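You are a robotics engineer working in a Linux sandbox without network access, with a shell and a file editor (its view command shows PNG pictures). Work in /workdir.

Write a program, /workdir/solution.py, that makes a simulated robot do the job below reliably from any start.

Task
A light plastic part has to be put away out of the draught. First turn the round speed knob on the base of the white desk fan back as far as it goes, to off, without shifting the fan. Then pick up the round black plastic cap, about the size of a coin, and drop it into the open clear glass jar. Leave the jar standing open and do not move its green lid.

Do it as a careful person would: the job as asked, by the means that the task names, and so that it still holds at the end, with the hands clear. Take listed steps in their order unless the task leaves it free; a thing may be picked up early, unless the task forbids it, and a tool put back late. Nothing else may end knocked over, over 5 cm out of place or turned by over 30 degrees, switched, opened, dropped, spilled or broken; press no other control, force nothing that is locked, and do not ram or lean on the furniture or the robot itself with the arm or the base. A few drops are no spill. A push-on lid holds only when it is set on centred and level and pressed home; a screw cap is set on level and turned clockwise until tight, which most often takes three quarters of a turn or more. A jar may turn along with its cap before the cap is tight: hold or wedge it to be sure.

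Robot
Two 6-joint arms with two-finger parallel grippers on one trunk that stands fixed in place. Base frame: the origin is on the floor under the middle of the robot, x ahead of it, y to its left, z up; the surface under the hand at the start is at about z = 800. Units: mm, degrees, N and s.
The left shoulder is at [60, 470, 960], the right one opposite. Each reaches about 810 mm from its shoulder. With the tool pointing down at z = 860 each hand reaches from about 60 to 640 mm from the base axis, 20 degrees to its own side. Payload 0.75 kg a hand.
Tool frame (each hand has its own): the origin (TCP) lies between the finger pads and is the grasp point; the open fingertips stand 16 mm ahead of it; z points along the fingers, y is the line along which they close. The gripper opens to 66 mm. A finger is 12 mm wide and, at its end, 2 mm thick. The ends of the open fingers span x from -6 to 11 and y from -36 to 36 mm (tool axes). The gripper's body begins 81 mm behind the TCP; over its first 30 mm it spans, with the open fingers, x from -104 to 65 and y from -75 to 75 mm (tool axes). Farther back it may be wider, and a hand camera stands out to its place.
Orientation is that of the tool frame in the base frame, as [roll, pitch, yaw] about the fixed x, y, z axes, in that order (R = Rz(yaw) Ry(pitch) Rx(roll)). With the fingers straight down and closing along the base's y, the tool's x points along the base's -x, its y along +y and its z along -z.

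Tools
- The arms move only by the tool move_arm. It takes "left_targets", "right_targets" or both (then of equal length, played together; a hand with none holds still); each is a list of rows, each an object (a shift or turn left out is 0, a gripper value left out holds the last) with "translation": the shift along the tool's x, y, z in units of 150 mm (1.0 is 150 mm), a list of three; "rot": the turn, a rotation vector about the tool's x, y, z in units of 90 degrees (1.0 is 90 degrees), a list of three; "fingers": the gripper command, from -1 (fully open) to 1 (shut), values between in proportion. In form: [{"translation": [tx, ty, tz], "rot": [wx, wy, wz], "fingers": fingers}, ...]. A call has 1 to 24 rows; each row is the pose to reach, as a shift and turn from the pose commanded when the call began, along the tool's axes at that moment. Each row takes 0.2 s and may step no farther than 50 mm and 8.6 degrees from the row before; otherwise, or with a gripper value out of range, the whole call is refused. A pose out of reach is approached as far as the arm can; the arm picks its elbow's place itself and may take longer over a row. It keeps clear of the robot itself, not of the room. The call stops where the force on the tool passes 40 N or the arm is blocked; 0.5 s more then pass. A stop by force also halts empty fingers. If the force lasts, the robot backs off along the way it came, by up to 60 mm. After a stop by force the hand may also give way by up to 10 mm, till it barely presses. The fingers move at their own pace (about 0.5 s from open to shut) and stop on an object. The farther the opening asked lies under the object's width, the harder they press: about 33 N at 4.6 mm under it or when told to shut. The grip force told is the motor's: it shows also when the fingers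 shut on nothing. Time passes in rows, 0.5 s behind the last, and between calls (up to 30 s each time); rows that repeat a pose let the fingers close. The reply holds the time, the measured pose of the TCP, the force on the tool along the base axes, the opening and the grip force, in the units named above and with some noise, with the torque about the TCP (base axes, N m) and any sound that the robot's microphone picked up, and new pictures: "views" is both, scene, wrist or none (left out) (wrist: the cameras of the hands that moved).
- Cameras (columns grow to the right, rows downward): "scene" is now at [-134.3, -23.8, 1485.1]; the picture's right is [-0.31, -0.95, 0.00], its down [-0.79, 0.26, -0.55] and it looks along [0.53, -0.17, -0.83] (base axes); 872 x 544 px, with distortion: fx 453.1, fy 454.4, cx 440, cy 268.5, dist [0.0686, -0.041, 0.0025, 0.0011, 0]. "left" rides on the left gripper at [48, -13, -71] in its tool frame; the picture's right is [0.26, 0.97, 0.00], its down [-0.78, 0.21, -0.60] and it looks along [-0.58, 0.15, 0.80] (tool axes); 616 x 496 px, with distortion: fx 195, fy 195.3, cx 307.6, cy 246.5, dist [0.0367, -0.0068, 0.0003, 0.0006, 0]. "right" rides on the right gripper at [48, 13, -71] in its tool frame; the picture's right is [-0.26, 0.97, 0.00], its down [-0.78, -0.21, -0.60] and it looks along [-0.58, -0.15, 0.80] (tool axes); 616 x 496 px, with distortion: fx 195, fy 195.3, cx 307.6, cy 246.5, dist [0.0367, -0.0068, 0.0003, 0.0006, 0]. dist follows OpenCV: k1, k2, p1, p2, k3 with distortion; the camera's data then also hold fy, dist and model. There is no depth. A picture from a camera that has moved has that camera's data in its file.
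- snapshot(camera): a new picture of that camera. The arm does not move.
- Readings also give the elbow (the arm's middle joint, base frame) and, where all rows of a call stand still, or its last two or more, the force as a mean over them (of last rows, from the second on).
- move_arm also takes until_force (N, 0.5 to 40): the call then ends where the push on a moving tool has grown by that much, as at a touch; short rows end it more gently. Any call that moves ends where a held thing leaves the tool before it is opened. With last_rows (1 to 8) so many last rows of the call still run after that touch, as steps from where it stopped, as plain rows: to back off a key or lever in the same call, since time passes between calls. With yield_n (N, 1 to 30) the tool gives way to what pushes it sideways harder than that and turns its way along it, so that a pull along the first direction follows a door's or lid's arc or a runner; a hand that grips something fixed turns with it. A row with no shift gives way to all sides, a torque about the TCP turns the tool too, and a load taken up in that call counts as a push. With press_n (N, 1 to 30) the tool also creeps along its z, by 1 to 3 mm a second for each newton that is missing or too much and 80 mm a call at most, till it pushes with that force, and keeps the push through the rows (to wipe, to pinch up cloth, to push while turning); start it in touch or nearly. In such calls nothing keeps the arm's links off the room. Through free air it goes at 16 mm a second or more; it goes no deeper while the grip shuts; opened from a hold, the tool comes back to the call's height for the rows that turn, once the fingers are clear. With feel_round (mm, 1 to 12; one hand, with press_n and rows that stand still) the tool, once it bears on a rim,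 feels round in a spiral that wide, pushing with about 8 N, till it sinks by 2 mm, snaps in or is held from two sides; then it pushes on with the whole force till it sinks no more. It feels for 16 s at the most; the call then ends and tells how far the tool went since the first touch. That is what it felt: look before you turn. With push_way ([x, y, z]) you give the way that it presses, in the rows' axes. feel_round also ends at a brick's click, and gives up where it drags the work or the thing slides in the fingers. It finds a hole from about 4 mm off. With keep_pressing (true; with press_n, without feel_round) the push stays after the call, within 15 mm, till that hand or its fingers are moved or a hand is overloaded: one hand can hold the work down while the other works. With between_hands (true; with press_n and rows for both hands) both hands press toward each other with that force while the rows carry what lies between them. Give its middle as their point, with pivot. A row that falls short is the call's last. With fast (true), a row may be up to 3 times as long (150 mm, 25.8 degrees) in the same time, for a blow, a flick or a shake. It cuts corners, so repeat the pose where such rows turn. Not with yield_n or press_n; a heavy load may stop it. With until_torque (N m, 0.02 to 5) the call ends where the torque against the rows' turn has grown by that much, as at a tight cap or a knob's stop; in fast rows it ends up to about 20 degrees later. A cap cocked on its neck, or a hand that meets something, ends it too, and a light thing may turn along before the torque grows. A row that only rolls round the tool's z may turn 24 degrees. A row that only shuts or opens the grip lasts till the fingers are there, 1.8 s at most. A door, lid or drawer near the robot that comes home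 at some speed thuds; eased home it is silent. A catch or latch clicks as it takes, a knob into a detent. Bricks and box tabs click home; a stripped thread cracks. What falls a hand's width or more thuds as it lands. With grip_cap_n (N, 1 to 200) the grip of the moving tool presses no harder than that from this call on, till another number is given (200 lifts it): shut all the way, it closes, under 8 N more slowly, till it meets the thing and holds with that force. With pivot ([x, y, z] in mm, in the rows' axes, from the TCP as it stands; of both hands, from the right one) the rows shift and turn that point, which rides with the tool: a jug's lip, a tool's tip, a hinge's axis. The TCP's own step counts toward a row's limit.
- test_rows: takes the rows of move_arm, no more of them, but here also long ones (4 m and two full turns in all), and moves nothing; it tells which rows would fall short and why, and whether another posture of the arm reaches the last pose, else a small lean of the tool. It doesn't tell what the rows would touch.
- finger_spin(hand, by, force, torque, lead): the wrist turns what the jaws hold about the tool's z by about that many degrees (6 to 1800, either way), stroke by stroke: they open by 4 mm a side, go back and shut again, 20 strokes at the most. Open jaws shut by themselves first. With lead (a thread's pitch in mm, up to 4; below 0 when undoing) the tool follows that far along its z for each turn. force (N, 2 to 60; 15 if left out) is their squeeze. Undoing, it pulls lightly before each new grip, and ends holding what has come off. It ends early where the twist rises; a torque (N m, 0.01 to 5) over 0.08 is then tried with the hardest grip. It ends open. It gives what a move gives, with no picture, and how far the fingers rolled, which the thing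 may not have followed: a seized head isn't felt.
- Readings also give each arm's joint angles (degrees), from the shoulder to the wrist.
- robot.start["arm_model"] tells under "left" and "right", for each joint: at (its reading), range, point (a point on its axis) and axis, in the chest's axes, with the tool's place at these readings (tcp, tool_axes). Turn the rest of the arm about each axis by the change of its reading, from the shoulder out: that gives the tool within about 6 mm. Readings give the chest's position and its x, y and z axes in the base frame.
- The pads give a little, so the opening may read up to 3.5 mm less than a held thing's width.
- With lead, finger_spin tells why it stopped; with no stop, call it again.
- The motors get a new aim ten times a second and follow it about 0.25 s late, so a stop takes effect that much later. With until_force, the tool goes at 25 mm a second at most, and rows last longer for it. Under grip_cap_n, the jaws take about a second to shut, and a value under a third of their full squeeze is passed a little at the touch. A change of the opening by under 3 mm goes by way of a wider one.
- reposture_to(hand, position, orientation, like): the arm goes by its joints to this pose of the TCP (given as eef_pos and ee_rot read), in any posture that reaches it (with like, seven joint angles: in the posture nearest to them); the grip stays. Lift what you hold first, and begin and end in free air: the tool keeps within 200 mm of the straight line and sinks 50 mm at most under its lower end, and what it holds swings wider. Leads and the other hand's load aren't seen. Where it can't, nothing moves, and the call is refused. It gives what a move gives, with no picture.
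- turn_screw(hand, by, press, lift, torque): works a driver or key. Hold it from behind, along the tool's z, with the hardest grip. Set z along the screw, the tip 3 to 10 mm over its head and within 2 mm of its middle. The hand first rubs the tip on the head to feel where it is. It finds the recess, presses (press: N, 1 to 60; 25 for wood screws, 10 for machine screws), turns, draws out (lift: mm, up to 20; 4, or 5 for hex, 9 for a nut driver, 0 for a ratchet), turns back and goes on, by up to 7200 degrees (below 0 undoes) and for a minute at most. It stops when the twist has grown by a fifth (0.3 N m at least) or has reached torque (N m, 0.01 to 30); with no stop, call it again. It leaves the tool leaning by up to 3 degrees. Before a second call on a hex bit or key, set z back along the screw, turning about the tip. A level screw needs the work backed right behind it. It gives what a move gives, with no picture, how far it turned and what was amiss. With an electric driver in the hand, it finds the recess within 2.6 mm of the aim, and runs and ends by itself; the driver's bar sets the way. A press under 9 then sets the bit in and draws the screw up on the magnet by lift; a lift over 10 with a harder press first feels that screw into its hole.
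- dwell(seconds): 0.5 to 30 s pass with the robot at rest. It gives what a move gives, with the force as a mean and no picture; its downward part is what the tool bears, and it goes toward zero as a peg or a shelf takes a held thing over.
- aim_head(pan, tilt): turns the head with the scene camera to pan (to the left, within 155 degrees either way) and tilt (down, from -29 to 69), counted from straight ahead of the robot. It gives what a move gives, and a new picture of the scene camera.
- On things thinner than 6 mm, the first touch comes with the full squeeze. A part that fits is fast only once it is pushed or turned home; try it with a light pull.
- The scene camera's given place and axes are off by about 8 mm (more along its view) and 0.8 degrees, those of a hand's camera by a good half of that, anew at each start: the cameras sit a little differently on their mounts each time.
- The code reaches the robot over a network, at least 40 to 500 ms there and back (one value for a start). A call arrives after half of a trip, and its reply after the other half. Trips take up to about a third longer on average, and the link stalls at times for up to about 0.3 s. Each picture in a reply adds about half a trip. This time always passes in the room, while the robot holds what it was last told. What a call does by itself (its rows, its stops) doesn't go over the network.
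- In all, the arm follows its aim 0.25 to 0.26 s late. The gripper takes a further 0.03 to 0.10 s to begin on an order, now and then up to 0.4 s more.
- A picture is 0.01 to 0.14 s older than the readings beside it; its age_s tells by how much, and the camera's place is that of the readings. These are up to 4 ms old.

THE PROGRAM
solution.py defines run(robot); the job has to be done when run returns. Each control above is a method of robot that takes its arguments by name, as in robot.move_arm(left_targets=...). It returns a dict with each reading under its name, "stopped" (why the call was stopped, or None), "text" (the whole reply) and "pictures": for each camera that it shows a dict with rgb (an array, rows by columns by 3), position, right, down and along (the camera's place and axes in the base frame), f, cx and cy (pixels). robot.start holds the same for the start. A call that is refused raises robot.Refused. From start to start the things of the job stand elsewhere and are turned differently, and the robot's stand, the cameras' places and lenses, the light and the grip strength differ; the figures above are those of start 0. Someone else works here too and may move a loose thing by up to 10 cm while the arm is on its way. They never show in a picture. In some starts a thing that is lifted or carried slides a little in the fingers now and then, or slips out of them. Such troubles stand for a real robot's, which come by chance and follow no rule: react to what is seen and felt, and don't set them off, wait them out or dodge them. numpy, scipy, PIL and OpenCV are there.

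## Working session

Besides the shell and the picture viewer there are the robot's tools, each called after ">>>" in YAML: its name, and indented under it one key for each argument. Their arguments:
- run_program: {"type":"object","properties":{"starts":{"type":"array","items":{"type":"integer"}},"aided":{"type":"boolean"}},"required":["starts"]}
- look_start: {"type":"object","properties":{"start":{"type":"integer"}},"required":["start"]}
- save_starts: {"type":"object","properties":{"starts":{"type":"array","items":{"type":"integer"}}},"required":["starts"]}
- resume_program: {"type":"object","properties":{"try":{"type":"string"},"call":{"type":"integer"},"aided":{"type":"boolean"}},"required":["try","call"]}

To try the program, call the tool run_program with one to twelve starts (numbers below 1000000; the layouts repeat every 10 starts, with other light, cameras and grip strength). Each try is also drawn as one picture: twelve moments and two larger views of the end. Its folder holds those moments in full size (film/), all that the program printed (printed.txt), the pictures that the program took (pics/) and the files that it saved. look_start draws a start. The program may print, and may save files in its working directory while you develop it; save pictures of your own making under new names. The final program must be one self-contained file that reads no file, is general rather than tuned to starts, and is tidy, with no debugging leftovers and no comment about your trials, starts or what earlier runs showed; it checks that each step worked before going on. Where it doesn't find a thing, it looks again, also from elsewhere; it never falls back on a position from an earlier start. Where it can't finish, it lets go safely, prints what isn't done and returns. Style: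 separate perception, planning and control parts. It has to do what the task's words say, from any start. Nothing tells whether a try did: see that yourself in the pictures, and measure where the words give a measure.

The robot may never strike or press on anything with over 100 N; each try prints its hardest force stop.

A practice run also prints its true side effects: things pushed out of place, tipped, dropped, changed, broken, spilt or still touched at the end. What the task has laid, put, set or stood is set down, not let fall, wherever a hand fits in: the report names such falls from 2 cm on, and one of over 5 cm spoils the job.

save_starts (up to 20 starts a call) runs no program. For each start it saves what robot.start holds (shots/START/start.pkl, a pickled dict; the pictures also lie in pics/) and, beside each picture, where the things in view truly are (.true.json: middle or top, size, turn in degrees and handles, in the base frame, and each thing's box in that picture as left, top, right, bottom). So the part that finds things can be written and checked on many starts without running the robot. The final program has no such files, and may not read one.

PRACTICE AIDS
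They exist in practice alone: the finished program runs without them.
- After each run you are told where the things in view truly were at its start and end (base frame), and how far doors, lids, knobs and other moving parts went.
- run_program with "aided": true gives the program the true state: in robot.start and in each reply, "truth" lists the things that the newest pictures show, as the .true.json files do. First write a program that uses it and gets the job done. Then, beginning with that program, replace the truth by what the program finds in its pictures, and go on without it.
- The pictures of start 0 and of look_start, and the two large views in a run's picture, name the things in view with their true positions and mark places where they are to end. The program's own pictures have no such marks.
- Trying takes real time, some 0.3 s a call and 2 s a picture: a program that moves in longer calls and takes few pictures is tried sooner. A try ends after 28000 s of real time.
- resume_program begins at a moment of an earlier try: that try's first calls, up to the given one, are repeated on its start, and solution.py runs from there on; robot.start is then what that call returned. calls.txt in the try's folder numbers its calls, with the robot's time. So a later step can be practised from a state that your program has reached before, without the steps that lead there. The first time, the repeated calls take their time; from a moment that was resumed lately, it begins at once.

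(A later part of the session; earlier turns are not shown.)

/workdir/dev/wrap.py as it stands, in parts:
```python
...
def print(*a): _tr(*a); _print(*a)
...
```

>>> run_program:
  starts: [92,93,94,96,98,99,100,115,121,137,103,106]

```text
start 92: the program ran to its end; ended at 215 s after 125 calls; force stops 0; side effects: none; picture: runs/033_start92/film.png
truly, at the start (base frame, mm): desk fan speed dial middle [480.0, -260.0, 847.0], turned to 80.0 degrees (shut 0.0, open 120.0); hinge cap middle [409.0, -166.0, 805.0], turned 172.0 degrees; nut jar middle [346.0, -53.0, 844.0], turned -64.0 degrees; spray bottle trigger middle [350.0, 339.0, 1025.0], turned to -0.0 degrees (shut 0.0, open 20.0); desk fan vanes middle [480.0, -288.0, 1065.0], turned to 17140.7 degrees (shut 0.0, open 180.0); desk fan middle [480.0, -330.0, 999.0], turned 180.0 degrees; spray bottle middle [350.0, 303.0, 935.0], turned -90.0 degrees; cleaning rag middle [373.0, 548.0, 801.0], its own corners [[266.0, 645.0, 801.0], [274.0, 447.0, 801.0], [473.0, 455.0, 801.0], [465.0, 652.0, 801.0]], 100% lying open; slotted terminal screw middle [527.0, 376.0, 828.0], turned to 0.0 degrees (shut 0.0, open 340.0); radio board middle [535.0, 485.0, 809.0], turned -114.0 degrees; cross-head terminal screw middle [523.0, 344.0, 828.0], turned to 0.0 degrees (shut 0.0, open 340.0); terminal block middle [525.0, 360.0, 813.0], turned -97.0 degrees; lamp driver board middle [525.0, 590.0, 809.0], turned -71.0 degrees; sooted glass fuse middle [596.0, 542.0, 803.0], turned -55.0 degrees; stripped cable end middle [631.0, 393.0, 820.0], turned -70.0 degrees; cable lug block middle [640.0, 370.0, 812.0], turned -70.0 degrees
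truly, at the end (base frame, mm): desk fan speed dial middle [480.0, -260.0, 847.0], turned to -0.0 degrees (shut 0.0, open 120.0); hinge cap middle [347.0, -45.0, 809.0], turned -176.0 degrees; nut jar middle [346.0, -53.0, 844.0], turned -65.0 degrees; spray bottle trigger middle [350.0, 339.0, 1025.0], turned to -0.0 degrees (shut 0.0, open 20.0); spray bottle middle [350.0, 303.0, 935.0], turned -90.0 degrees; lid middle [380.0, 130.0, 807.0], turned -90.0 degrees; cleaning rag middle [373.0, 548.0, 801.0], its own corners [[266.0, 645.0, 801.0], [274.0, 447.0, 801.0], [473.0, 455.0, 801.0], [465.0, 652.0, 801.0]], 100% lying open; slotted terminal screw middle [527.0, 376.0, 828.0], turned to 0.0 degrees (shut 0.0, open 340.0); radio board middle [535.0, 485.0, 809.0], turned -114.0 degrees; cross-head terminal screw middle [523.0, 344.0, 828.0], turned to 0.0 degrees (shut 0.0, open 340.0); desk fan vanes middle [480.0, -288.0, 1065.0], turned to 177620.7 degrees (shut 0.0, open 180.0); terminal block middle [525.0, 360.0, 813.0], turned -97.0 degrees; lamp driver board middle [525.0, 590.0, 809.0], turned -71.0 degrees; kitchen scale middle [558.0, 30.0, 809.0], turned 0.0 degrees; sooted glass fuse middle [596.0, 542.0, 803.0], turned -55.0 degrees; desk fan middle [480.0, -330.0, 999.0], turned -180.0 degrees
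truly, parts that move: desk fan speed dial turns from 0 (shut) to 120 (open) degrees: 80 at the start, -0 to 80.9 on the way, -0 at the end; spray bottle trigger turns from 0 (shut) to 20 (open) degrees: -0 at the start, -0 to -0 on the way, -0 at the end; desk fan vanes turns from 0 (shut) to 180 (open) degrees: 17140.7 at the start, 17140.7 to 177621 on the way, 177621 at the end; slotted terminal screw turns from 0 (shut) to 340 (open) degrees: 0 at the start, 0 to 0 on the way, 0 at the end; cross-head terminal screw turns from 0 (shut) to 340 (open) degrees: 0 at the start, 0 to 0 on the way, 0 at the end; kitchen scale tare button slides from 0 (shut) to 2 (open) mm: -0 at the start, -0 to -0 on the way, -0 at the end; middle right small parts cabinet drawer slides from 0 (shut) to 117 (open) mm: 0 at the start, 0 to 0 on the way, 0 at the end
The knob is at its stop, 0 mm from where it was first seen.
Trying again, because a move ended early (stopped in row 5 (right hand): the held thing left the tool; the commanded pose is now the measured one).
The cap lies in the jar.

start 93: the program ran to its end; ended at 240 s after 132 calls; force stops 0; side effects: none; picture: runs/033_start93/film.png
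truly, at the start (base frame, mm): desk fan speed dial middle [480.0, -210.0, 847.0], turned to 80.0 degrees (shut 0.0, open 120.0); hinge cap middle [416.0, -7.0, 805.0], turned -62.0 degrees; nut jar middle [302.0, -29.0, 844.0], turned -161.0 degrees; desk fan vanes middle [480.0, -238.0, 1065.0], turned to 18531.9 degrees (shut 0.0, open 180.0); lid middle [380.0, 180.0, 807.0], turned -90.0 degrees; desk fan middle [480.0, -280.0, 999.0], turned 180.0 degrees; spray bottle trigger middle [350.0, 389.0, 1025.0], turned to -0.0 degrees (shut 0.0, open 20.0); spray bottle middle [350.0, 352.0, 935.0], turned -90.0 degrees; kitchen scale middle [558.0, 80.0, 809.0], turned 0.0 degrees; kitchen scale tare button middle [613.0, -6.0, 819.0], slid to -0.0 (shut 0.0, open 2.0); cleaning brush middle [515.0, 270.0, 817.0], turned -78.0 degrees
truly, at the end (base frame, mm): desk fan speed dial middle [480.0, -210.0, 847.0], turned to -0.0 degrees (shut 0.0, open 120.0); hinge cap middle [295.0, -36.0, 809.0], turned -3.0 degrees; nut jar middle [302.0, -29.0, 844.0], turned -161.0 degrees; spray bottle trigger middle [350.0, 389.0, 1025.0], turned to -0.0 degrees (shut 0.0, open 20.0); desk fan vanes middle [480.0, -238.0, 1065.0], turned to 256728.4 degrees (shut 0.0, open 180.0); desk fan middle [480.0, -280.0, 999.0], turned 180.0 degrees; lid middle [380.0, 180.0, 807.0], turned -90.0 degrees; kitchen scale middle [558.0, 80.0, 809.0], turned 0.0 degrees; spray bottle middle [350.0, 352.0, 935.0], turned -90.0 degrees; kitchen scale tare button middle [613.0, -6.0, 819.0], slid to -0.0 (shut 0.0, open 2.0); test probe middle [677.0, 3.0, 806.0], turned -95.0 degrees; cleaning brush middle [515.0, 270.0, 817.0], turned -78.0 degrees; cleaning rag middle [373.0, 598.0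, 801.0], its own corners [[266.0, 695.0, 801.0], [274.0, 497.0, 801.0], [473.0, 505.0, 801.0], [465.0, 702.0, 801.0]], 100% lying open; test probe middle [716.0, 43.0, 806.0], turned -86.0 degrees
truly, parts that move: desk fan speed dial turns from 0 (shut) to 120 (open) degrees: 80 at the start, -0 to 81.5 on the way, -0 at the end; desk fan vanes turns from 0 (shut) to 180 (open) degrees: 18531.9 at the start, 18531.9 to 256728 on the way, 256728 at the end; spray bottle trigger turns from 0 (shut) to 20 (open) degrees: -0 at the start, -0 to -0 on the way, -0 at the end; kitchen scale tare button slides from 0 (shut) to 2 (open) mm: -0 at the start, -0 to -0 on the way, -0 at the end; top right small parts cabinet drawer slides from 0 (shut) to 117 (open) mm: 0 at the start, 0 to 0 on the way, 0 at the end; middle right small parts cabinet drawer slides from 0 (shut) to 117 (open) mm: 0 at the start, 0 to 0 on the way, 0 at the end; bottom right small parts cabinet drawer slides from 0 (shut) to 117 (open) mm: 0 at the start, 0 to 0 on the way, 0 at the end; desk lamp switch slides from 0 (shut) to 2 (open) mm: -0 at the start, -0 to -0 on the way, -0 at the end
The knob is at its stop, 0 mm from where it was first seen.
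The cap lies in the jar.

start 94: the program ran to its end; ended at 209 s after 138 calls; force stops 0; side effects: none; picture: runs/033_start94/film.png
truly, at the start (base frame, mm): desk fan speed dial middle [480.0, -260.0, 847.0], turned to 80.0 degrees (shut 0.0, open 120.0); hinge cap middle [340.0, -132.0, 805.0], turned -63.0 degrees; nut jar middle [386.0, -43.0, 844.0], turned 146.0 degrees; desk fan vanes middle [480.0, -288.0, 1065.0], turned to 18759.6 degrees (shut 0.0, open 180.0); desk fan middle [480.0, -330.0, 999.0], turned 180.0 degrees; lid middle [380.0, 130.0, 807.0], turned -90.0 degrees; spray bottle trigger middle [350.0, 339.0, 1025.0], turned to -0.0 degrees (shut 0.0, open 20.0); spray bottle middle [350.0, 303.0, 935.0], turned -90.0 degrees; kitchen scale middle [558.0, 30.0, 809.0], turned 0.0 degrees; cleaning brush middle [515.0, 220.0, 817.0], turned -78.0 degrees; kitchen scale tare button middle [613.0, -56.0, 819.0], slid to -0.0 (shut 0.0, open 2.0); lid middle [610.0, 250.0, 847.0], turned -120.0 degrees
truly, at the end (base frame, mm): desk fan speed dial middle [480.0, -260.0, 847.0], turned to -0.0 degrees (shut 0.0, open 120.0); hinge cap middle [395.0, -102.0, 809.0], turned -67.0 degrees; nut jar middle [389.0, -103.0, 844.0], turned 146.0 degrees; desk fan vanes middle [480.0, -288.0, 1065.0], turned to 267817.7 degrees (shut 0.0, open 180.0); spray bottle trigger middle [350.0, 339.0, 1025.0], turned to -0.0 degrees (shut 0.0, open 20.0); desk fan middle [480.0, -330.0, 999.0], turned -180.0 degrees; kitchen scale middle [558.0, 30.0, 809.0], turned 0.0 degrees; kitchen scale tare button middle [613.0, -56.0, 819.0], slid to -0.0 (shut 0.0, open 2.0); lid middle [380.0, 130.0, 807.0], turned -90.0 degrees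; test probe middle [677.0, -47.0, 806.0], turned -95.0 degrees; spray bottle middle [350.0, 303.0, 935.0], turned -90.0 degrees; cleaning brush middle [515.0, 220.0, 817.0], turned -78.0 degrees; test probe middle [716.0, -7.0, 806.0], turned -86.0 degrees; cleaning rag middle [373.0, 548.0, 801.0], its own corners [[266.0, 645.0, 801.0], [274.0, 447.0, 801.0], [473.0, 455.0, 801.0], [465.0, 652.0, 801.0]], 100% lying open; top right small parts cabinet drawer middle [818.0, -155.0, 960.0], slid to 0.0 (shut 0.0, open 117.0); lid middle [610.0, 250.0, 847.0], turned -120.0 degrees
truly, parts that move: desk fan speed dial turns from 0 (shut) to 120 (open) degrees: 80 at the start, -0 to 81.2 on the way, -0 at the end; desk fan vanes turns from 0 (shut) to 180 (open) degrees: 18759.6 at the start, 18759.6 to 267818 on the way, 267818 at the end; spray bottle trigger turns from 0 (shut) to 20 (open) degrees: -0 at the start, -0 to -0 on the way, -0 at the end; kitchen scale tare button slides from 0 (shut) to 2 (open) mm: -0 at the start, -0 to -0 on the way, -0 at the end; middle right small parts cabinet drawer slides from 0 (shut) to 117 (open) mm: 0 at the start, 0 to 0 on the way, 0 at the end; top right small parts cabinet drawer slides from 0 (shut) to 117 (open) mm: 0 at the start, 0 to 0 on the way, 0 at the end; bottom right small parts cabinet drawer slides from 0 (shut) to 117 (open) mm: 0 at the start, 0 to 0 on the way, 0 at the end; desk lamp switch slides from 0 (shut) to 2 (open) mm: -0 at the start, -0 to -0 on the way, -0 at the end
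Trying again, because the jar has been moved.
The knob is at its stop, 0 mm from where it was first seen.
The cap lies in the jar.

start 96: the program ran to its end; ended at 204 s after 111 calls; force stops 0; side effects: none; picture: runs/033_start96/film.png
truly, at the start (base frame, mm): desk fan speed dial middle [480.0, -210.0, 847.0], turned to 80.0 degrees (shut 0.0, open 120.0); hinge cap middle [382.0, -45.0, 805.0], turned 116.0 degrees; nut jar middle [313.0, -39.0, 844.0], turned -121.0 degrees; desk fan vanes middle [480.0, -238.0, 1065.0], turned to 18405.5 degrees (shut 0.0, open 180.0); lid middle [380.0, 180.0, 807.0], turned -90.0 degrees; desk fan middle [480.0, -280.0, 999.0], turned 180.0 degrees; spray bottle trigger middle [350.0, 389.0, 1025.0], turned to -0.0 degrees (shut 0.0, open 20.0); spray bottle middle [350.0, 353.0, 935.0], turned -90.0 degrees; kitchen scale middle [558.0, 80.0, 809.0], turned 0.0 degrees; cleaning brush middle [515.0, 270.0, 817.0], turned -78.0 degrees; kitchen scale tare button middle [613.0, -6.0, 819.0], slid to -0.0 (shut 0.0, open 2.0); spares drawer middle [423.0, 180.0, 680.0], slid to 0.0 (shut 0.0, open 300.0)
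truly, at the end (base frame, mm): desk fan speed dial middle [480.0, -210.0, 847.0], turned to -0.0 degrees (shut 0.0, open 120.0); hinge cap middle [301.0, 45.0, 809.0], turned 131.0 degrees; nut jar middle [317.0, 51.0, 844.0], turned -122.0 degrees; spray bottle trigger middle [350.0, 389.0, 1025.0], turned to -0.0 degrees (shut 0.0, open 20.0); lid middle [380.0, 180.0, 807.0], turned -90.0 degrees; spray bottle middle [350.0, 353.0, 935.0], turned -90.0 degrees; desk fan vanes middle [480.0, -238.0, 1065.0], turned to 216686.9 degrees (shut 0.0, open 180.0); kitchen scale middle [558.0, 80.0, 809.0], turned 0.0 degrees; desk fan middle [480.0, -280.0, 999.0], turned -180.0 degrees; cleaning rag middle [373.0, 598.0, 801.0], its own corners [[266.0, 695.0, 801.0], [274.0, 497.0, 801.0], [473.0, 505.0, 801.0], [465.0, 702.0, 801.0]], 100% lying open; cleaning brush middle [515.0, 270.0, 817.0], turned -78.0 degrees; kitchen scale tare button middle [613.0, -6.0, 819.0], slid to -0.0 (shut 0.0, open 2.0)
truly, parts that move: desk fan speed dial turns from 0 (shut) to 120 (open) degrees: 80 at the start, -0 to 85.2 on the way, -0 at the end; desk fan vanes turns from 0 (shut) to 180 (open) degrees: 18405.5 at the start, 18405.5 to 216687 on the way, 216687 at the end; spray bottle trigger turns from 0 (shut) to 20 (open) degrees: -0 at the start, -0 to -0 on the way, -0 at the end; kitchen scale tare button slides from 0 (shut) to 2 (open) mm: -0 at the start, -0 to -0 on the way, -0 at the end; spares drawer slides from 0 (shut) to 300 (open) mm: 0 at the start, 0 to 0 on the way, 0 at the end; middle right small parts cabinet drawer slides from 0 (shut) to 117 (open) mm: 0 at the start, 0 to 0 on the way, 0 at the end; top right small parts cabinet drawer slides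 from 0 (shut) to 117 (open) mm: 0 at the start, 0 to 0 on the way, 0 at the end; bottom right small parts cabinet drawer slides from 0 (shut) to 117 (open) mm: 0 at the start, 0 to 0 on the way, 0 at the end
The knob is at its stop, 0 mm from where it was first seen.
Trying again, because the jar has been moved.
The cap lies in the jar.

start 98: the program ran to its end; ended at 201 s after 104 calls; force stops 0; side effects: none; picture: runs/033_start98/film.png
truly, at the start (base frame, mm): desk fan speed dial middle [530.0, -260.0, 847.0], turned to 80.0 degrees (shut 0.0, open 120.0); hinge cap middle [420.0, -185.0, 805.0], turned 138.0 degrees; nut jar middle [391.0, -92.0, 844.0], turned -59.0 degrees; desk fan vanes middle [530.0, -288.0, 1065.0], turned to 18658.4 degrees (shut 0.0, open 180.0); desk fan middle [530.0, -330.0, 999.0], turned 180.0 degrees; lid middle [430.0, 130.0, 807.0], turned -90.0 degrees; spray bottle trigger middle [400.0, 339.0, 1025.0], turned to -0.0 degrees (shut 0.0, open 20.0); spray bottle middle [400.0, 303.0, 935.0], turned -90.0 degrees; kitchen scale middle [608.0, 30.0, 809.0], turned 0.0 degrees; cleaning brush middle [565.0, 220.0, 817.0], turned -78.0 degrees; spares drawer middle [473.0, 130.0, 680.0], slid to 0.0 (shut 0.0, open 300.0)
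truly, at the end (base frame, mm): desk fan speed dial middle [529.0, -260.0, 847.0], turned to -0.0 degrees (shut 0.0, open 120.0); hinge cap middle [389.0, -91.0, 809.0], turned 141.0 degrees; nut jar middle [391.0, -92.0, 844.0], turned -59.0 degrees; spray bottle trigger middle [400.0, 339.0, 1025.0], turned to -0.0 degrees (shut 0.0, open 20.0); lid middle [430.0, 130.0, 807.0], turned -90.0 degrees; desk fan vanes middle [529.0, -288.0, 1065.0], turned to 202077.3 degrees (shut 0.0, open 180.0); kitchen scale middle [608.0, 30.0, 809.0], turned 0.0 degrees; spray bottle middle [400.0, 303.0, 935.0], turned -90.0 degrees; desk fan middle [530.0, -330.0, 999.0], turned -180.0 degrees; kitchen scale tare button middle [663.0, -56.0, 819.0], slid to -0.0 (shut 0.0, open 2.0); cleaning brush middle [565.0, 220.0, 817.0], turned -78.0 degrees; spares drawer middle [473.0, 130.0, 680.0], slid to 0.0 (shut 0.0, open 300.0); cleaning rag middle [423.0, 548.0, 801.0], its own corners [[316.0, 645.0, 801.0], [324.0, 447.0, 801.0], [523.0, 455.0, 801.0], [515.0, 652.0, 801.0]], 100% lying open
truly, parts that move: desk fan speed dial turns from 0 (shut) to 120 (open) degrees: 80 at the start, -0 to 82.7 on the way, -0 at the end; desk fan vanes turns from 0 (shut) to 180 (open) degrees: 18658.4 at the start, 18658.4 to 202077 on the way, 202077 at the end; spray bottle trigger turns from 0 (shut) to 20 (open) degrees: -0 at the start, -0 to -0 on the way, -0 at the end; spares drawer slides from 0 (shut) to 300 (open) mm: 0 at the start, 0 to 0 on the way, 0 at the end; kitchen scale tare button slides from 0 (shut) to 2 (open) mm: -0 at the start, -0 to -0 on the way, -0 at the end; middle right small parts cabinet drawer slides from 0 (shut) to 117 (open) mm: 0 at the start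, 0 to 0 on the way, 0 at the end; top right small parts cabinet drawer slides from 0 (shut) to 117 (open) mm: 0 at the start, 0 to 0 on the way, 0 at the end; bottom right small parts cabinet drawer slides from 0 (shut) to 117 (open) mm: 0 at the start, 0 to 0 on the way, 0 at the end
The knob is at its stop, 1 mm from where it was first seen.
The cap lies in the jar.

start 99: the program ran to its end; ended at 173 s after 101 calls; force stops 0; side effects: none; picture: runs/033_start99/film.png
truly, at the start (base frame, mm): desk fan speed dial middle [480.0, -260.0, 847.0], turned to 80.0 degrees (shut 0.0, open 120.0); hinge cap middle [321.0, -117.0, 805.0], turned 118.0 degrees; nut jar middle [370.0, -11.0, 844.0], turned -163.0 degrees; desk fan vanes middle [480.0, -288.0, 1065.0], turned to 18329.6 degrees (shut 0.0, open 180.0); desk fan middle [480.0, -330.0, 999.0], turned 180.0 degrees; lid middle [380.0, 130.0, 807.0], turned -90.0 degrees; spray bottle trigger middle [350.0, 339.0, 1025.0], turned to -0.0 degrees (shut 0.0, open 20.0); spray bottle middle [350.0, 303.0, 935.0], turned -90.0 degrees; kitchen scale middle [558.0, 30.0, 809.0], turned 0.0 degrees; cleaning brush middle [515.0, 220.0, 817.0], turned -78.0 degrees; kitchen scale tare button middle [613.0, -56.0, 819.0], slid to -0.0 (shut 0.0, open 2.0)
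truly, at the end (base frame, mm): desk fan speed dial middle [480.0, -260.0, 847.0], turned to -0.0 degrees (shut 0.0, open 120.0); hinge cap middle [378.0, -11.0, 809.0], turned 121.0 degrees; nut jar middle [370.0, -11.0, 844.0], turned -163.0 degrees; spray bottle trigger middle [350.0, 339.0, 1025.0], turned to -0.0 degrees (shut 0.0, open 20.0); lid middle [380.0, 130.0, 807.0], turned -90.0 degrees; desk fan vanes middle [480.0, -288.0, 1065.0], turned to 190428.4 degrees (shut 0.0, open 180.0); kitchen scale middle [558.0, 30.0, 809.0], turned 0.0 degrees; kitchen scale tare button middle [613.0, -56.0, 819.0], slid to -0.0 (shut 0.0, open 2.0); desk fan middle [480.0, -330.0, 999.0], turned 180.0 degrees; spray bottle middle [350.0, 303.0, 935.0], turned -90.0 degrees; cleaning brush middle [515.0, 220.0, 817.0], turned -78.0 degrees; test probe middle [677.0, -47.0, 806.0], turned -95.0 degrees; cleaning rag middle [373.0, 548.0, 801.0], its own corners [[266.0, 645.0, 801.0], [274.0, 447.0, 801.0], [473.0, 455.0, 801.0], [465.0, 652.0, 801.0]], 100% lying open; test probe middle [716.0, -7.0, 806.0], turned -86.0 degrees; lid middle [610.0, 250.0, 847.0], turned -120.0 degrees; flux jar middle [610.0, 250.0, 825.0], turned -120.0 degrees
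truly, parts that move: desk fan speed dial turns from 0 (shut) to 120 (open) degrees: 80 at the start, -0 to 80.1 on the way, -0 at the end; desk fan vanes turns from 0 (shut) to 180 (open) degrees: 18329.6 at the start, 18329.6 to 190428 on the way, 190428 at the end; spray bottle trigger turns from 0 (shut) to 20 (open) degrees: -0 at the start, -0 to -0 on the way, -0 at the end; kitchen scale tare button slides from 0 (shut) to 2 (open) mm: -0 at the start, -0 to -0 on the way, -0 at the end; middle right small parts cabinet drawer slides from 0 (shut) to 117 (open) mm: 0 at the start, 0 to 0 on the way, 0 at the end; top right small parts cabinet drawer slides from 0 (shut) to 117 (open) mm: 0 at the start, 0 to 0 on the way, 0 at the end; bottom right small parts cabinet drawer slides from 0 (shut) to 117 (open) mm: 0 at the start, 0 to 0 on the way, 0 at the end; desk lamp switch slides from 0 (shut) to 2 (open) mm: -0 at the start, -0 to -0 on the way, -0 at the end
The knob is at its stop, 0 mm from where it was first seen.
The cap lies in the jar.

start 100: the program ran to its end; ended at 202 s after 108 calls; force stops 0; side effects: none; picture: runs/033_start100/film.png
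truly, at the start (base frame, mm): desk fan speed dial middle [480.0, -260.0, 847.0], turned to 80.0 degrees (shut 0.0, open 120.0); hinge cap middle [407.0, -102.0, 805.0], turned 173.0 degrees; nut jar middle [293.0, -2.0, 844.0], turned 135.0 degrees; desk fan vanes middle [480.0, -288.0, 1065.0], turned to 18582.5 degrees (shut 0.0, open 180.0); lid middle [380.0, 130.0, 807.0], turned -90.0 degrees; spray bottle trigger middle [350.0, 339.0, 1025.0], turned to -0.0 degrees (shut 0.0, open 20.0); desk fan middle [480.0, -330.0, 999.0], turned 180.0 degrees; spray bottle middle [350.0, 303.0, 935.0], turned -90.0 degrees; kitchen scale middle [558.0, 30.0, 809.0], turned 0.0 degrees; cleaning brush middle [515.0, 220.0, 817.0], turned -78.0 degrees; kitchen scale tare button middle [613.0, -56.0, 819.0], slid to -0.0 (shut 0.0, open 2.0); lid middle [610.0, 250.0, 847.0], turned -120.0 degrees
truly, at the end (base frame, mm): desk fan speed dial middle [480.0, -260.0, 847.0], turned to -0.0 degrees (shut 0.0, open 120.0); hinge cap middle [294.0, 0.0, 809.0], turned 170.0 degrees; nut jar middle [293.0, -2.0, 844.0], turned 135.0 degrees; spray bottle trigger middle [350.0, 339.0, 1025.0], turned to -0.0 degrees (shut 0.0, open 20.0); lid middle [380.0, 130.0, 807.0], turned -90.0 degrees; spray bottle middle [350.0, 303.0, 935.0], turned -90.0 degrees; desk fan vanes middle [480.0, -288.0, 1065.0], turned to 223396.1 degrees (shut 0.0, open 180.0); kitchen scale middle [558.0, 30.0, 809.0], turned 0.0 degrees; cleaning rag middle [373.0, 548.0, 801.0], its own corners [[266.0, 645.0, 801.0], [274.0, 447.0, 801.0], [473.0, 455.0, 801.0], [465.0, 652.0, 801.0]], 100% lying open; desk fan middle [480.0, -330.0, 999.0], turned -180.0 degrees; cleaning brush middle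 [515.0, 220.0, 817.0], turned -78.0 degrees; kitchen scale tare button middle [613.0, -56.0, 819.0], slid to -0.0 (shut 0.0, open 2.0)
truly, parts that move: desk fan speed dial turns from 0 (shut) to 120 (open) degrees: 80 at the start, -0 to 85.9 on the way, -0 at the end; desk fan vanes turns from 0 (shut) to 180 (open) degrees: 18582.5 at the start, 18582.5 to 223396 on the way, 223396 at the end; spray bottle trigger turns from 0 (shut) to 20 (open) degrees: -0 at the start, -0 to -0 on the way, -0 at the end; kitchen scale tare button slides from 0 (shut) to 2 (open) mm: -0 at the start, -0 to -0 on the way, -0 at the end; top right small parts cabinet drawer slides from 0 (shut) to 117 (open) mm: 0 at the start, 0 to 0 on the way, 0 at the end; middle right small parts cabinet drawer slides from 0 (shut) to 117 (open) mm: 0 at the start, 0 to 0 on the way, 0 at the end; bottom right small parts cabinet drawer slides from 0 (shut) to 117 (open) mm: 0 at the start, 0 to 0 on the way, 0 at the end; desk lamp switch slides from 0 (shut) to 2 (open) mm: -0 at the start, -0 to -0 on the way, -0 at the end
The knob is at its stop, 0 mm from where it was first seen.
The cap lies in the jar.

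start 115: the program ran to its end; ended at 185 s after 105 calls; force stops 0; side effects: none; picture: runs/033_start115/film.png
truly, at the start (base frame, mm): desk fan speed dial middle [530.0, -310.0, 847.0], turned to 80.0 degrees (shut 0.0, open 120.0); hinge cap middle [342.0, -127.0, 805.0], turned -144.0 degrees; nut jar middle [433.0, -111.0, 844.0], turned -69.0 degrees; spray bottle trigger middle [400.0, 289.0, 1025.0], turned to -0.0 degrees (shut 0.0, open 20.0); desk fan vanes middle [530.0, -338.0, 1065.0], turned to 16837.2 degrees (shut 0.0, open 180.0); cleaning rag middle [423.0, 498.0, 801.0], its own corners [[316.0, 595.0, 801.0], [324.0, 397.0, 801.0], [523.0, 405.0, 801.0], [515.0, 602.0, 801.0]], 100% lying open; spray bottle middle [400.0, 253.0, 935.0], turned -90.0 degrees; desk fan middle [530.0, -380.0, 999.0], turned 180.0 degrees; radio board middle [585.0, 435.0, 809.0], turned -114.0 degrees; lamp driver board middle [575.0, 540.0, 809.0], turned -71.0 degrees; terminal block middle [575.0, 310.0, 813.0], turned -97.0 degrees; sooted glass fuse middle [646.0, 492.0, 803.0], turned -55.0 degrees; stripped cable end middle [681.0, 343.0, 820.0], turned -70.0 degrees; cable lug block middle [690.0, 320.0, 812.0], turned -70.0 degrees; cleaning brush middle [565.0, 170.0, 817.0], turned -78.0 degrees; lid middle [660.0, 200.0, 847.0], turned -120.0 degrees
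truly, at the end (base frame, mm): desk fan speed dial middle [530.0, -310.0, 847.0], turned to -0.0 degrees (shut 0.0, open 120.0); hinge cap middle [437.0, -110.0, 809.0], turned -155.0 degrees; nut jar middle [433.0, -111.0, 844.0], turned -70.0 degrees; spray bottle trigger middle [400.0, 289.0, 1025.0], turned to -0.0 degrees (shut 0.0, open 20.0); desk fan vanes middle [530.0, -338.0, 1065.0], turned to 199505.8 degrees (shut 0.0, open 180.0); desk fan middle [530.0, -380.0, 999.0], turned 180.0 degrees; cleaning rag middle [423.0, 498.0, 801.0], its own corners [[316.0, 595.0, 801.0], [324.0, 397.0, 801.0], [523.0, 405.0, 801.0], [515.0, 602.0, 801.0]], 100% lying open; kitchen scale middle [608.0, -20.0, 809.0], turned 0.0 degrees; spray bottle middle [400.0, 253.0, 935.0], turned -90.0 degrees; kitchen scale tare button middle [663.0, -106.0, 819.0], slid to -0.0 (shut 0.0, open 2.0); lid middle [430.0, 80.0, 807.0], turned -90.0 degrees; radio board middle [585.0, 435.0, 809.0], turned -114.0 degrees; lamp driver board middle [575.0, 540.0, 809.0], turned -71.0 degrees; test probe middle [727.0, -97.0, 806.0], turned -95.0 degrees; terminal block middle [575.0, 310.0, 813.0], turned -97.0 degrees; sooted glass fuse middle [646.0, 492.0, 803.0], turned -55.0 degrees
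truly, parts that move: desk fan speed dial turns from 0 (shut) to 120 (open) degrees: 80 at the start, -0 to 81.6 on the way, -0 at the end; spray bottle trigger turns from 0 (shut) to 20 (open) degrees: -0 at the start, -0 to -0 on the way, -0 at the end; desk fan vanes turns from 0 (shut) to 180 (open) degrees: 16837.2 at the start, 16837.2 to 199506 on the way, 199506 at the end; kitchen scale tare button slides from 0 (shut) to 2 (open) mm: -0 at the start, -0 to -0 on the way, -0 at the end; spares drawer slides from 0 (shut) to 300 (open) mm: 0 at the start, 0 to 0 on the way, 0 at the end; middle right small parts cabinet drawer slides from 0 (shut) to 117 (open) mm: 0 at the start, 0 to 0 on the way, 0 at the end; top right small parts cabinet drawer slides from 0 (shut) to 117 (open) mm: 0 at the start, 0 to 0 on the way, 0 at the end; bottom right small parts cabinet drawer slides from 0 (shut) to 117 (open) mm: 0 at the start, 0 to 0 on the way, 0 at the end
The knob is at its stop, 0 mm from where it was first seen.
The cap lies in the jar.

start 121: the program ran to its end; ended at 171 s after 93 calls; force stops 0; side effects: none; picture: runs/033_start121/film.png
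truly, at the start (base frame, mm): desk fan speed dial middle [480.0, -210.0, 847.0], turned to 80.0 degrees (shut 0.0, open 120.0); hinge cap middle [434.0, -59.0, 805.0], turned 25.0 degrees; nut jar middle [371.0, 10.0, 844.0], turned -55.0 degrees; desk fan vanes middle [480.0, -238.0, 1065.0], turned to 19063.1 degrees (shut 0.0, open 180.0); desk fan middle [480.0, -280.0, 999.0], turned 180.0 degrees; lid middle [380.0, 180.0, 807.0], turned -90.0 degrees; spray bottle trigger middle [350.0, 389.0, 1025.0], turned to -0.0 degrees (shut 0.0, open 20.0); spray bottle middle [350.0, 353.0, 935.0], turned -90.0 degrees; kitchen scale middle [558.0, 80.0, 809.0], turned 0.0 degrees; cleaning brush middle [515.0, 270.0, 817.0], turned -78.0 degrees; kitchen scale tare button middle [613.0, -6.0, 819.0], slid to -0.0 (shut 0.0, open 2.0); spares drawer middle [423.0, 180.0, 680.0], slid to 0.0 (shut 0.0, open 300.0)
truly, at the end (base frame, mm): desk fan speed dial middle [480.0, -210.0, 847.0], turned to -0.0 degrees (shut 0.0, open 120.0); hinge cap middle [383.0, 16.0, 812.0], turned -15.0 degrees; nut jar middle [371.0, 10.0, 844.0], turned -55.0 degrees; spray bottle trigger middle [350.0, 389.0, 1025.0], turned to -0.0 degrees (shut 0.0, open 20.0); desk fan vanes middle [480.0, -238.0, 1065.0], turned to 179637.3 degrees (shut 0.0, open 180.0); desk fan middle [480.0, -280.0, 999.0], turned -180.0 degrees; lid middle [380.0, 180.0, 807.0], turned -90.0 degrees; kitchen scale middle [558.0, 80.0, 809.0], turned 0.0 degrees; spray bottle middle [350.0, 353.0, 935.0], turned -90.0 degrees; kitchen scale tare button middle [613.0, -6.0, 819.0], slid to -0.0 (shut 0.0, open 2.0); test probe middle [677.0, 3.0, 806.0], turned -95.0 degrees; cleaning brush middle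 [515.0, 270.0, 817.0], turned -78.0 degrees; cleaning rag middle [373.0, 598.0, 801.0], its own corners [[266.0, 695.0, 801.0], [274.0, 497.0, 801.0], [473.0, 505.0, 801.0], [465.0, 702.0, 801.0]], 100% lying open; test probe middle [716.0, 43.0, 806.0], turned -86.0 degrees
truly, parts that move: desk fan speed dial turns from 0 (shut) to 120 (open) degrees: 80 at the start, -0 to 80.1 on the way, -0 at the end; desk fan vanes turns from 0 (shut) to 180 (open) degrees: 19063.1 at the start, 19063.1 to 179637 on the way, 179637 at the end; spray bottle trigger turns from 0 (shut) to 20 (open) degrees: -0 at the start, -0 to -0 on the way, -0 at the end; kitchen scale tare button slides from 0 (shut) to 2 (open) mm: -0 at the start, -0 to -0 on the way, -0 at the end; spares drawer slides from 0 (shut) to 300 (open) mm: 0 at the start, 0 to 0 on the way, 0 at the end; top right small parts cabinet drawer slides from 0 (shut) to 117 (open) mm: 0 at the start, 0 to 0 on the way, 0 at the end; middle right small parts cabinet drawer slides from 0 (shut) to 117 (open) mm: 0 at the start, 0 to 0 on the way, 0 at the end; bottom right small parts cabinet drawer slides from 0 (shut) to 117 (open) mm: 0 at the start, 0 to 0 on the way, 0 at the end
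The knob is at its stop, 1 mm from where it was first seen.
The cap lies in the jar.

start 137: the program ran to its end; ended at 200 s after 125 calls; force stops 0; side effects: none; picture: runs/033_start137/film.png
truly, at the start (base frame, mm): desk fan speed dial middle [530.0, -210.0, 847.0], turned to 80.0 degrees (shut 0.0, open 120.0); hinge cap middle [479.0, -10.0, 805.0], turned -72.0 degrees; nut jar middle [397.0, 79.0, 844.0], turned 9.0 degrees; desk fan vanes middle [530.0, -238.0, 1065.0], turned to 18228.4 degrees (shut 0.0, open 180.0); spray bottle trigger middle [400.0, 389.0, 1025.0], turned to -0.0 degrees (shut 0.0, open 20.0); desk fan middle [530.0, -280.0, 999.0], turned 180.0 degrees; lid middle [430.0, 180.0, 807.0], turned -90.0 degrees; spray bottle middle [400.0, 353.0, 935.0], turned -90.0 degrees; cleaning brush middle [565.0, 270.0, 817.0], turned -78.0 degrees
truly, at the end (base frame, mm): desk fan speed dial middle [530.0, -210.0, 847.0], turned to -0.0 degrees (shut 0.0, open 120.0); hinge cap middle [397.0, 80.0, 809.0], turned -77.0 degrees; nut jar middle [397.0, 79.0, 844.0], turned 9.0 degrees; spray bottle trigger middle [400.0, 389.0, 1025.0], turned to -0.0 degrees (shut 0.0, open 20.0); lid middle [430.0, 180.0, 807.0], turned -90.0 degrees; spray bottle middle [400.0, 353.0, 935.0], turned -90.0 degrees; desk fan vanes middle [530.0, -238.0, 1065.0], turned to 216800.1 degrees (shut 0.0, open 180.0); kitchen scale middle [608.0, 80.0, 809.0], turned 0.0 degrees; desk fan middle [530.0, -280.0, 999.0], turned -180.0 degrees; spares drawer middle [473.0, 180.0, 680.0], slid to 0.0 (shut 0.0, open 300.0); kitchen scale tare button middle [663.0, -6.0, 819.0], slid to -0.0 (shut 0.0, open 2.0); cleaning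 brush middle [565.0, 270.0, 817.0], turned -78.0 degrees; cleaning rag middle [423.0, 598.0, 801.0], its own corners [[316.0, 695.0, 801.0], [324.0, 497.0, 801.0], [523.0, 505.0, 801.0], [515.0, 702.0, 801.0]], 100% lying open
truly, parts that move: desk fan speed dial turns from 0 (shut) to 120 (open) degrees: 80 at the start, -0 to 80.1 on the way, -0 at the end; desk fan vanes turns from 0 (shut) to 180 (open) degrees: 18228.4 at the start, 18228.4 to 216800 on the way, 216800 at the end; spray bottle trigger turns from 0 (shut) to 20 (open) degrees: -0 at the start, -0 to -0 on the way, -0 at the end; kitchen scale tare button slides from 0 (shut) to 2 (open) mm: -0 at the start, -0 to -0 on the way, -0 at the end; spares drawer slides from 0 (shut) to 300 (open) mm: 0 at the start, 0 to 0 on the way, 0 at the end; middle right small parts cabinet drawer slides from 0 (shut) to 117 (open) mm: 0 at the start, 0 to 0 on the way, 0 at the end; top right small parts cabinet drawer slides from 0 (shut) to 117 (open) mm: 0 at the start, 0 to 0 on the way, 0 at the end; bottom right small parts cabinet drawer slides from 0 (shut) to 117 (open) mm: 0 at the start, 0 to 0 on the way, 0 at the end
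The knob is at its stop, 0 mm from where it was first seen.
The cap lies in the jar.

start 103: the program ran to its end; ended at 203 s after 96 calls; force stops 0; side effects: none; picture: runs/033_start103/film.png
truly, at the start (base frame, mm): desk fan speed dial middle [480.0, -210.0, 847.0], turned to 80.0 degrees (shut 0.0, open 120.0); hinge cap middle [416.0, -7.0, 805.0], turned -62.0 degrees; nut jar middle [302.0, -29.0, 844.0], turned -161.0 degrees; desk fan vanes middle [480.0, -238.0, 1065.0], turned to 19821.9 degrees (shut 0.0, open 180.0); desk fan middle [480.0, -280.0, 999.0], turned 180.0 degrees; lid middle [380.0, 180.0, 807.0], turned -90.0 degrees; spray bottle trigger middle [350.0, 389.0, 1025.0], turned to -0.0 degrees (shut 0.0, open 20.0); spray bottle middle [350.0, 353.0, 935.0], turned -90.0 degrees; kitchen scale middle [558.0, 80.0, 809.0], turned 0.0 degrees; cleaning brush middle [515.0, 270.0, 817.0], turned -78.0 degrees; kitchen scale tare button middle [613.0, -6.0, 819.0], slid to -0.0 (shut 0.0, open 2.0)
truly, at the end (base frame, mm): desk fan speed dial middle [480.0, -210.0, 847.0], turned to -0.0 degrees (shut 0.0, open 120.0); hinge cap middle [291.0, -45.0, 809.0], turned 119.0 degrees; nut jar middle [302.0, -29.0, 844.0], turned -161.0 degrees; spray bottle trigger middle [350.0, 389.0, 1025.0], turned to -0.0 degrees (shut 0.0, open 20.0); desk fan vanes middle [480.0, -238.0, 1065.0], turned to 241655.2 degrees (shut 0.0, open 180.0); desk fan middle [480.0, -280.0, 999.0], turned -180.0 degrees; lid middle [380.0, 180.0, 807.0], turned -90.0 degrees; kitchen scale middle [558.0, 80.0, 809.0], turned 0.0 degrees; spray bottle middle [350.0, 353.0, 935.0], turned -90.0 degrees; kitchen scale tare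 button middle [613.0, -6.0, 819.0], slid to -0.0 (shut 0.0, open 2.0); test probe middle [677.0, 3.0, 806.0], turned -95.0 degrees; cleaning brush middle [515.0, 270.0, 817.0], turned -78.0 degrees; cleaning rag middle [373.0, 598.0, 801.0], its own corners [[266.0, 695.0, 801.0], [274.0, 497.0, 801.0], [473.0, 505.0, 801.0], [465.0, 702.0, 801.0]], 100% lying open; test probe middle [716.0, 43.0, 806.0], turned -86.0 degrees
truly, parts that move: desk fan speed dial turns from 0 (shut) to 120 (open) degrees: 80 at the start, -0 to 80.1 on the way, -0 at the end; desk fan vanes turns from 0 (shut) to 180 (open) degrees: 19821.9 at the start, 19821.9 to 241655 on the way, 241655 at the end; spray bottle trigger turns from 0 (shut) to 20 (open) degrees: -0 at the start, -0 to -0 on the way, -0 at the end; kitchen scale tare button slides from 0 (shut) to 2 (open) mm: -0 at the start, -0 to -0 on the way, -0 at the end; slotted terminal screw turns from 0 (shut) to 340 (open) degrees: 0 at the start, 0 to 0 on the way, 0 at the end; cross-head terminal screw turns from 0 (shut) to 340 (open) degrees: 0 at the start, 0 to 0 on the way, 0 at the end; middle right small parts cabinet drawer slides from 0 (shut) to 117 (open) mm: 0 at the start, 0 to 0 on the way, 0 at the end; top right small parts cabinet drawer slides from 0 (shut) to 117 (open) mm: 0 at the start, 0 to 0 on the way, 0 at the end
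The knob is at its stop, 0 mm from where it was first seen.
The cap lies in the jar.

start 106: the program ran to its end; ended at 179 s after 105 calls; force stops 0; side effects: none; picture: runs/033_start106/film.png
truly, at the start (base frame, mm): desk fan speed dial middle [480.0, -210.0, 847.0], turned to 80.0 degrees (shut 0.0, open 120.0); hinge cap middle [382.0, -45.0, 805.0], turned 116.0 degrees; nut jar middle [313.0, -39.0, 844.0], turned -121.0 degrees; desk fan vanes middle [480.0, -238.0, 1065.0], turned to 18203.1 degrees (shut 0.0, open 180.0); desk fan middle [480.0, -280.0, 999.0], turned 180.0 degrees; lid middle [380.0, 180.0, 807.0], turned -90.0 degrees; spray bottle middle [350.0, 352.0, 935.0], turned -90.0 degrees; kitchen scale middle [558.0, 80.0, 809.0], turned 0.0 degrees; cleaning brush middle [515.0, 270.0, 817.0], turned -78.0 degrees; kitchen scale tare button middle [613.0, -6.0, 819.0], slid to -0.0 (shut 0.0, open 2.0)
truly, at the end (base frame, mm): desk fan speed dial middle [480.0, -210.0, 847.0], turned to -0.0 degrees (shut 0.0, open 120.0); hinge cap middle [313.0, -42.0, 809.0], turned 115.0 degrees; nut jar middle [313.0, -39.0, 844.0], turned -121.0 degrees; spray bottle trigger middle [350.0, 389.0, 1025.0], turned to -0.0 degrees (shut 0.0, open 20.0); desk fan vanes middle [480.0, -238.0, 1065.0], turned to 218866.1 degrees (shut 0.0, open 180.0); lid middle [380.0, 180.0, 807.0], turned -90.0 degrees; spray bottle middle [350.0, 352.0, 935.0], turned -90.0 degrees; desk fan middle [480.0, -280.0, 999.0], turned -180.0 degrees; kitchen scale middle [558.0, 80.0, 809.0], turned 0.0 degrees; kitchen scale tare button middle [613.0, -6.0, 819.0], slid to -0.0 (shut 0.0, open 2.0); cleaning rag middle [373.0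, 598.0, 801.0], its own corners [[266.0, 695.0, 801.0], [274.0, 497.0, 801.0], [473.0, 505.0, 801.0], [465.0, 702.0, 801.0]], 100% lying open; cleaning brush middle [515.0, 270.0, 817.0], turned -78.0 degrees; slotted terminal screw middle [527.0, 426.0, 828.0], turned to 0.0 degrees (shut 0.0, open 340.0)
truly, parts that move: desk fan speed dial turns from 0 (shut) to 120 (open) degrees: 80 at the start, -0 to 82 on the way, -0 at the end; desk fan vanes turns from 0 (shut) to 180 (open) degrees: 18203.1 at the start, 18203.1 to 218866 on the way, 218866 at the end; kitchen scale tare button slides from 0 (shut) to 2 (open) mm: -0 at the start, -0 to -0 on the way, -0 at the end; slotted terminal screw turns from 0 (shut) to 340 (open) degrees: 0 at the start, 0 to 0 on the way, 0 at the end; cross-head terminal screw turns from 0 (shut) to 340 (open) degrees: 0 at the start, 0 to 0 on the way, 0 at the end; spray bottle trigger turns from 0 (shut) to 20 (open) degrees: -0 at the start, -0 to -0 on the way, -0 at the end; top right small parts cabinet drawer slides from 0 (shut) to 117 (open) mm: 0 at the start, 0 to 0 on the way, 0 at the end; middle right small parts cabinet drawer slides from 0 (shut) to 117 (open) mm: 0 at the start, 0 to 0 on the way, 0 at the end
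The knob is at its stop, 1 mm from where it was first seen.
The cap lies in the jar.
```

```bash
cd /workdir; cmp solution.py runs/033_start106/solution.py && cmp solution.py runs/032_start82/solution.py && echo "identical to the tested file"; grep -n "#" solution.py | grep -v "# ===\|# ----" | cut -c1-130 | grep -i "trial\|earlier\|start [0-9]\|run [0-9]\|debug\|todo"; grep -n "print(" solution.py | cut -c1-120; grep -n "^import\|^from" solution.py; python - <<'E'
import ast,re
s=open('/workdir/solution.py').read();t=ast.parse(s)
names={n.name for n in ast.walk(t) if isinstance(n,(ast.FunctionDef,ast.ClassDef))}|set(re.findall(r'\b[A-Z][A-Z_]{3,}\b',s))
print('used once only:',[n for n in names if len(re.findall(r'\b'+n+r'\b',s))<2])
E
```

```text
identical to the tested file
1433:            print(f"Trying again, because {trouble}.")
1446:        print(f"The knob is at its stop, {fan_step.shift():.0f} mm from where it was first seen.")
1451:        print("The cap lies in the jar.")
1453:        print(f"Not done: {' and '.join(to_do)}, because {trouble}.")
1458:            print(f"Not done: the hand is not free and clear, because {trouble}.")
7:from dataclasses import dataclass
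9:import cv2
10:import numpy as np
11:from scipy import ndimage
12:from scipy.optimize import least_squares
13:from scipy.spatial.transform import Rotation
used once only: ['TM_CCOEFF_NORMED', 'INTER_AREA', 'MORPH_CLOSE', 'BORDER_REPLICATE', 'RANSAC', 'MORPH_OPEN', 'INTER_LINEAR']
```

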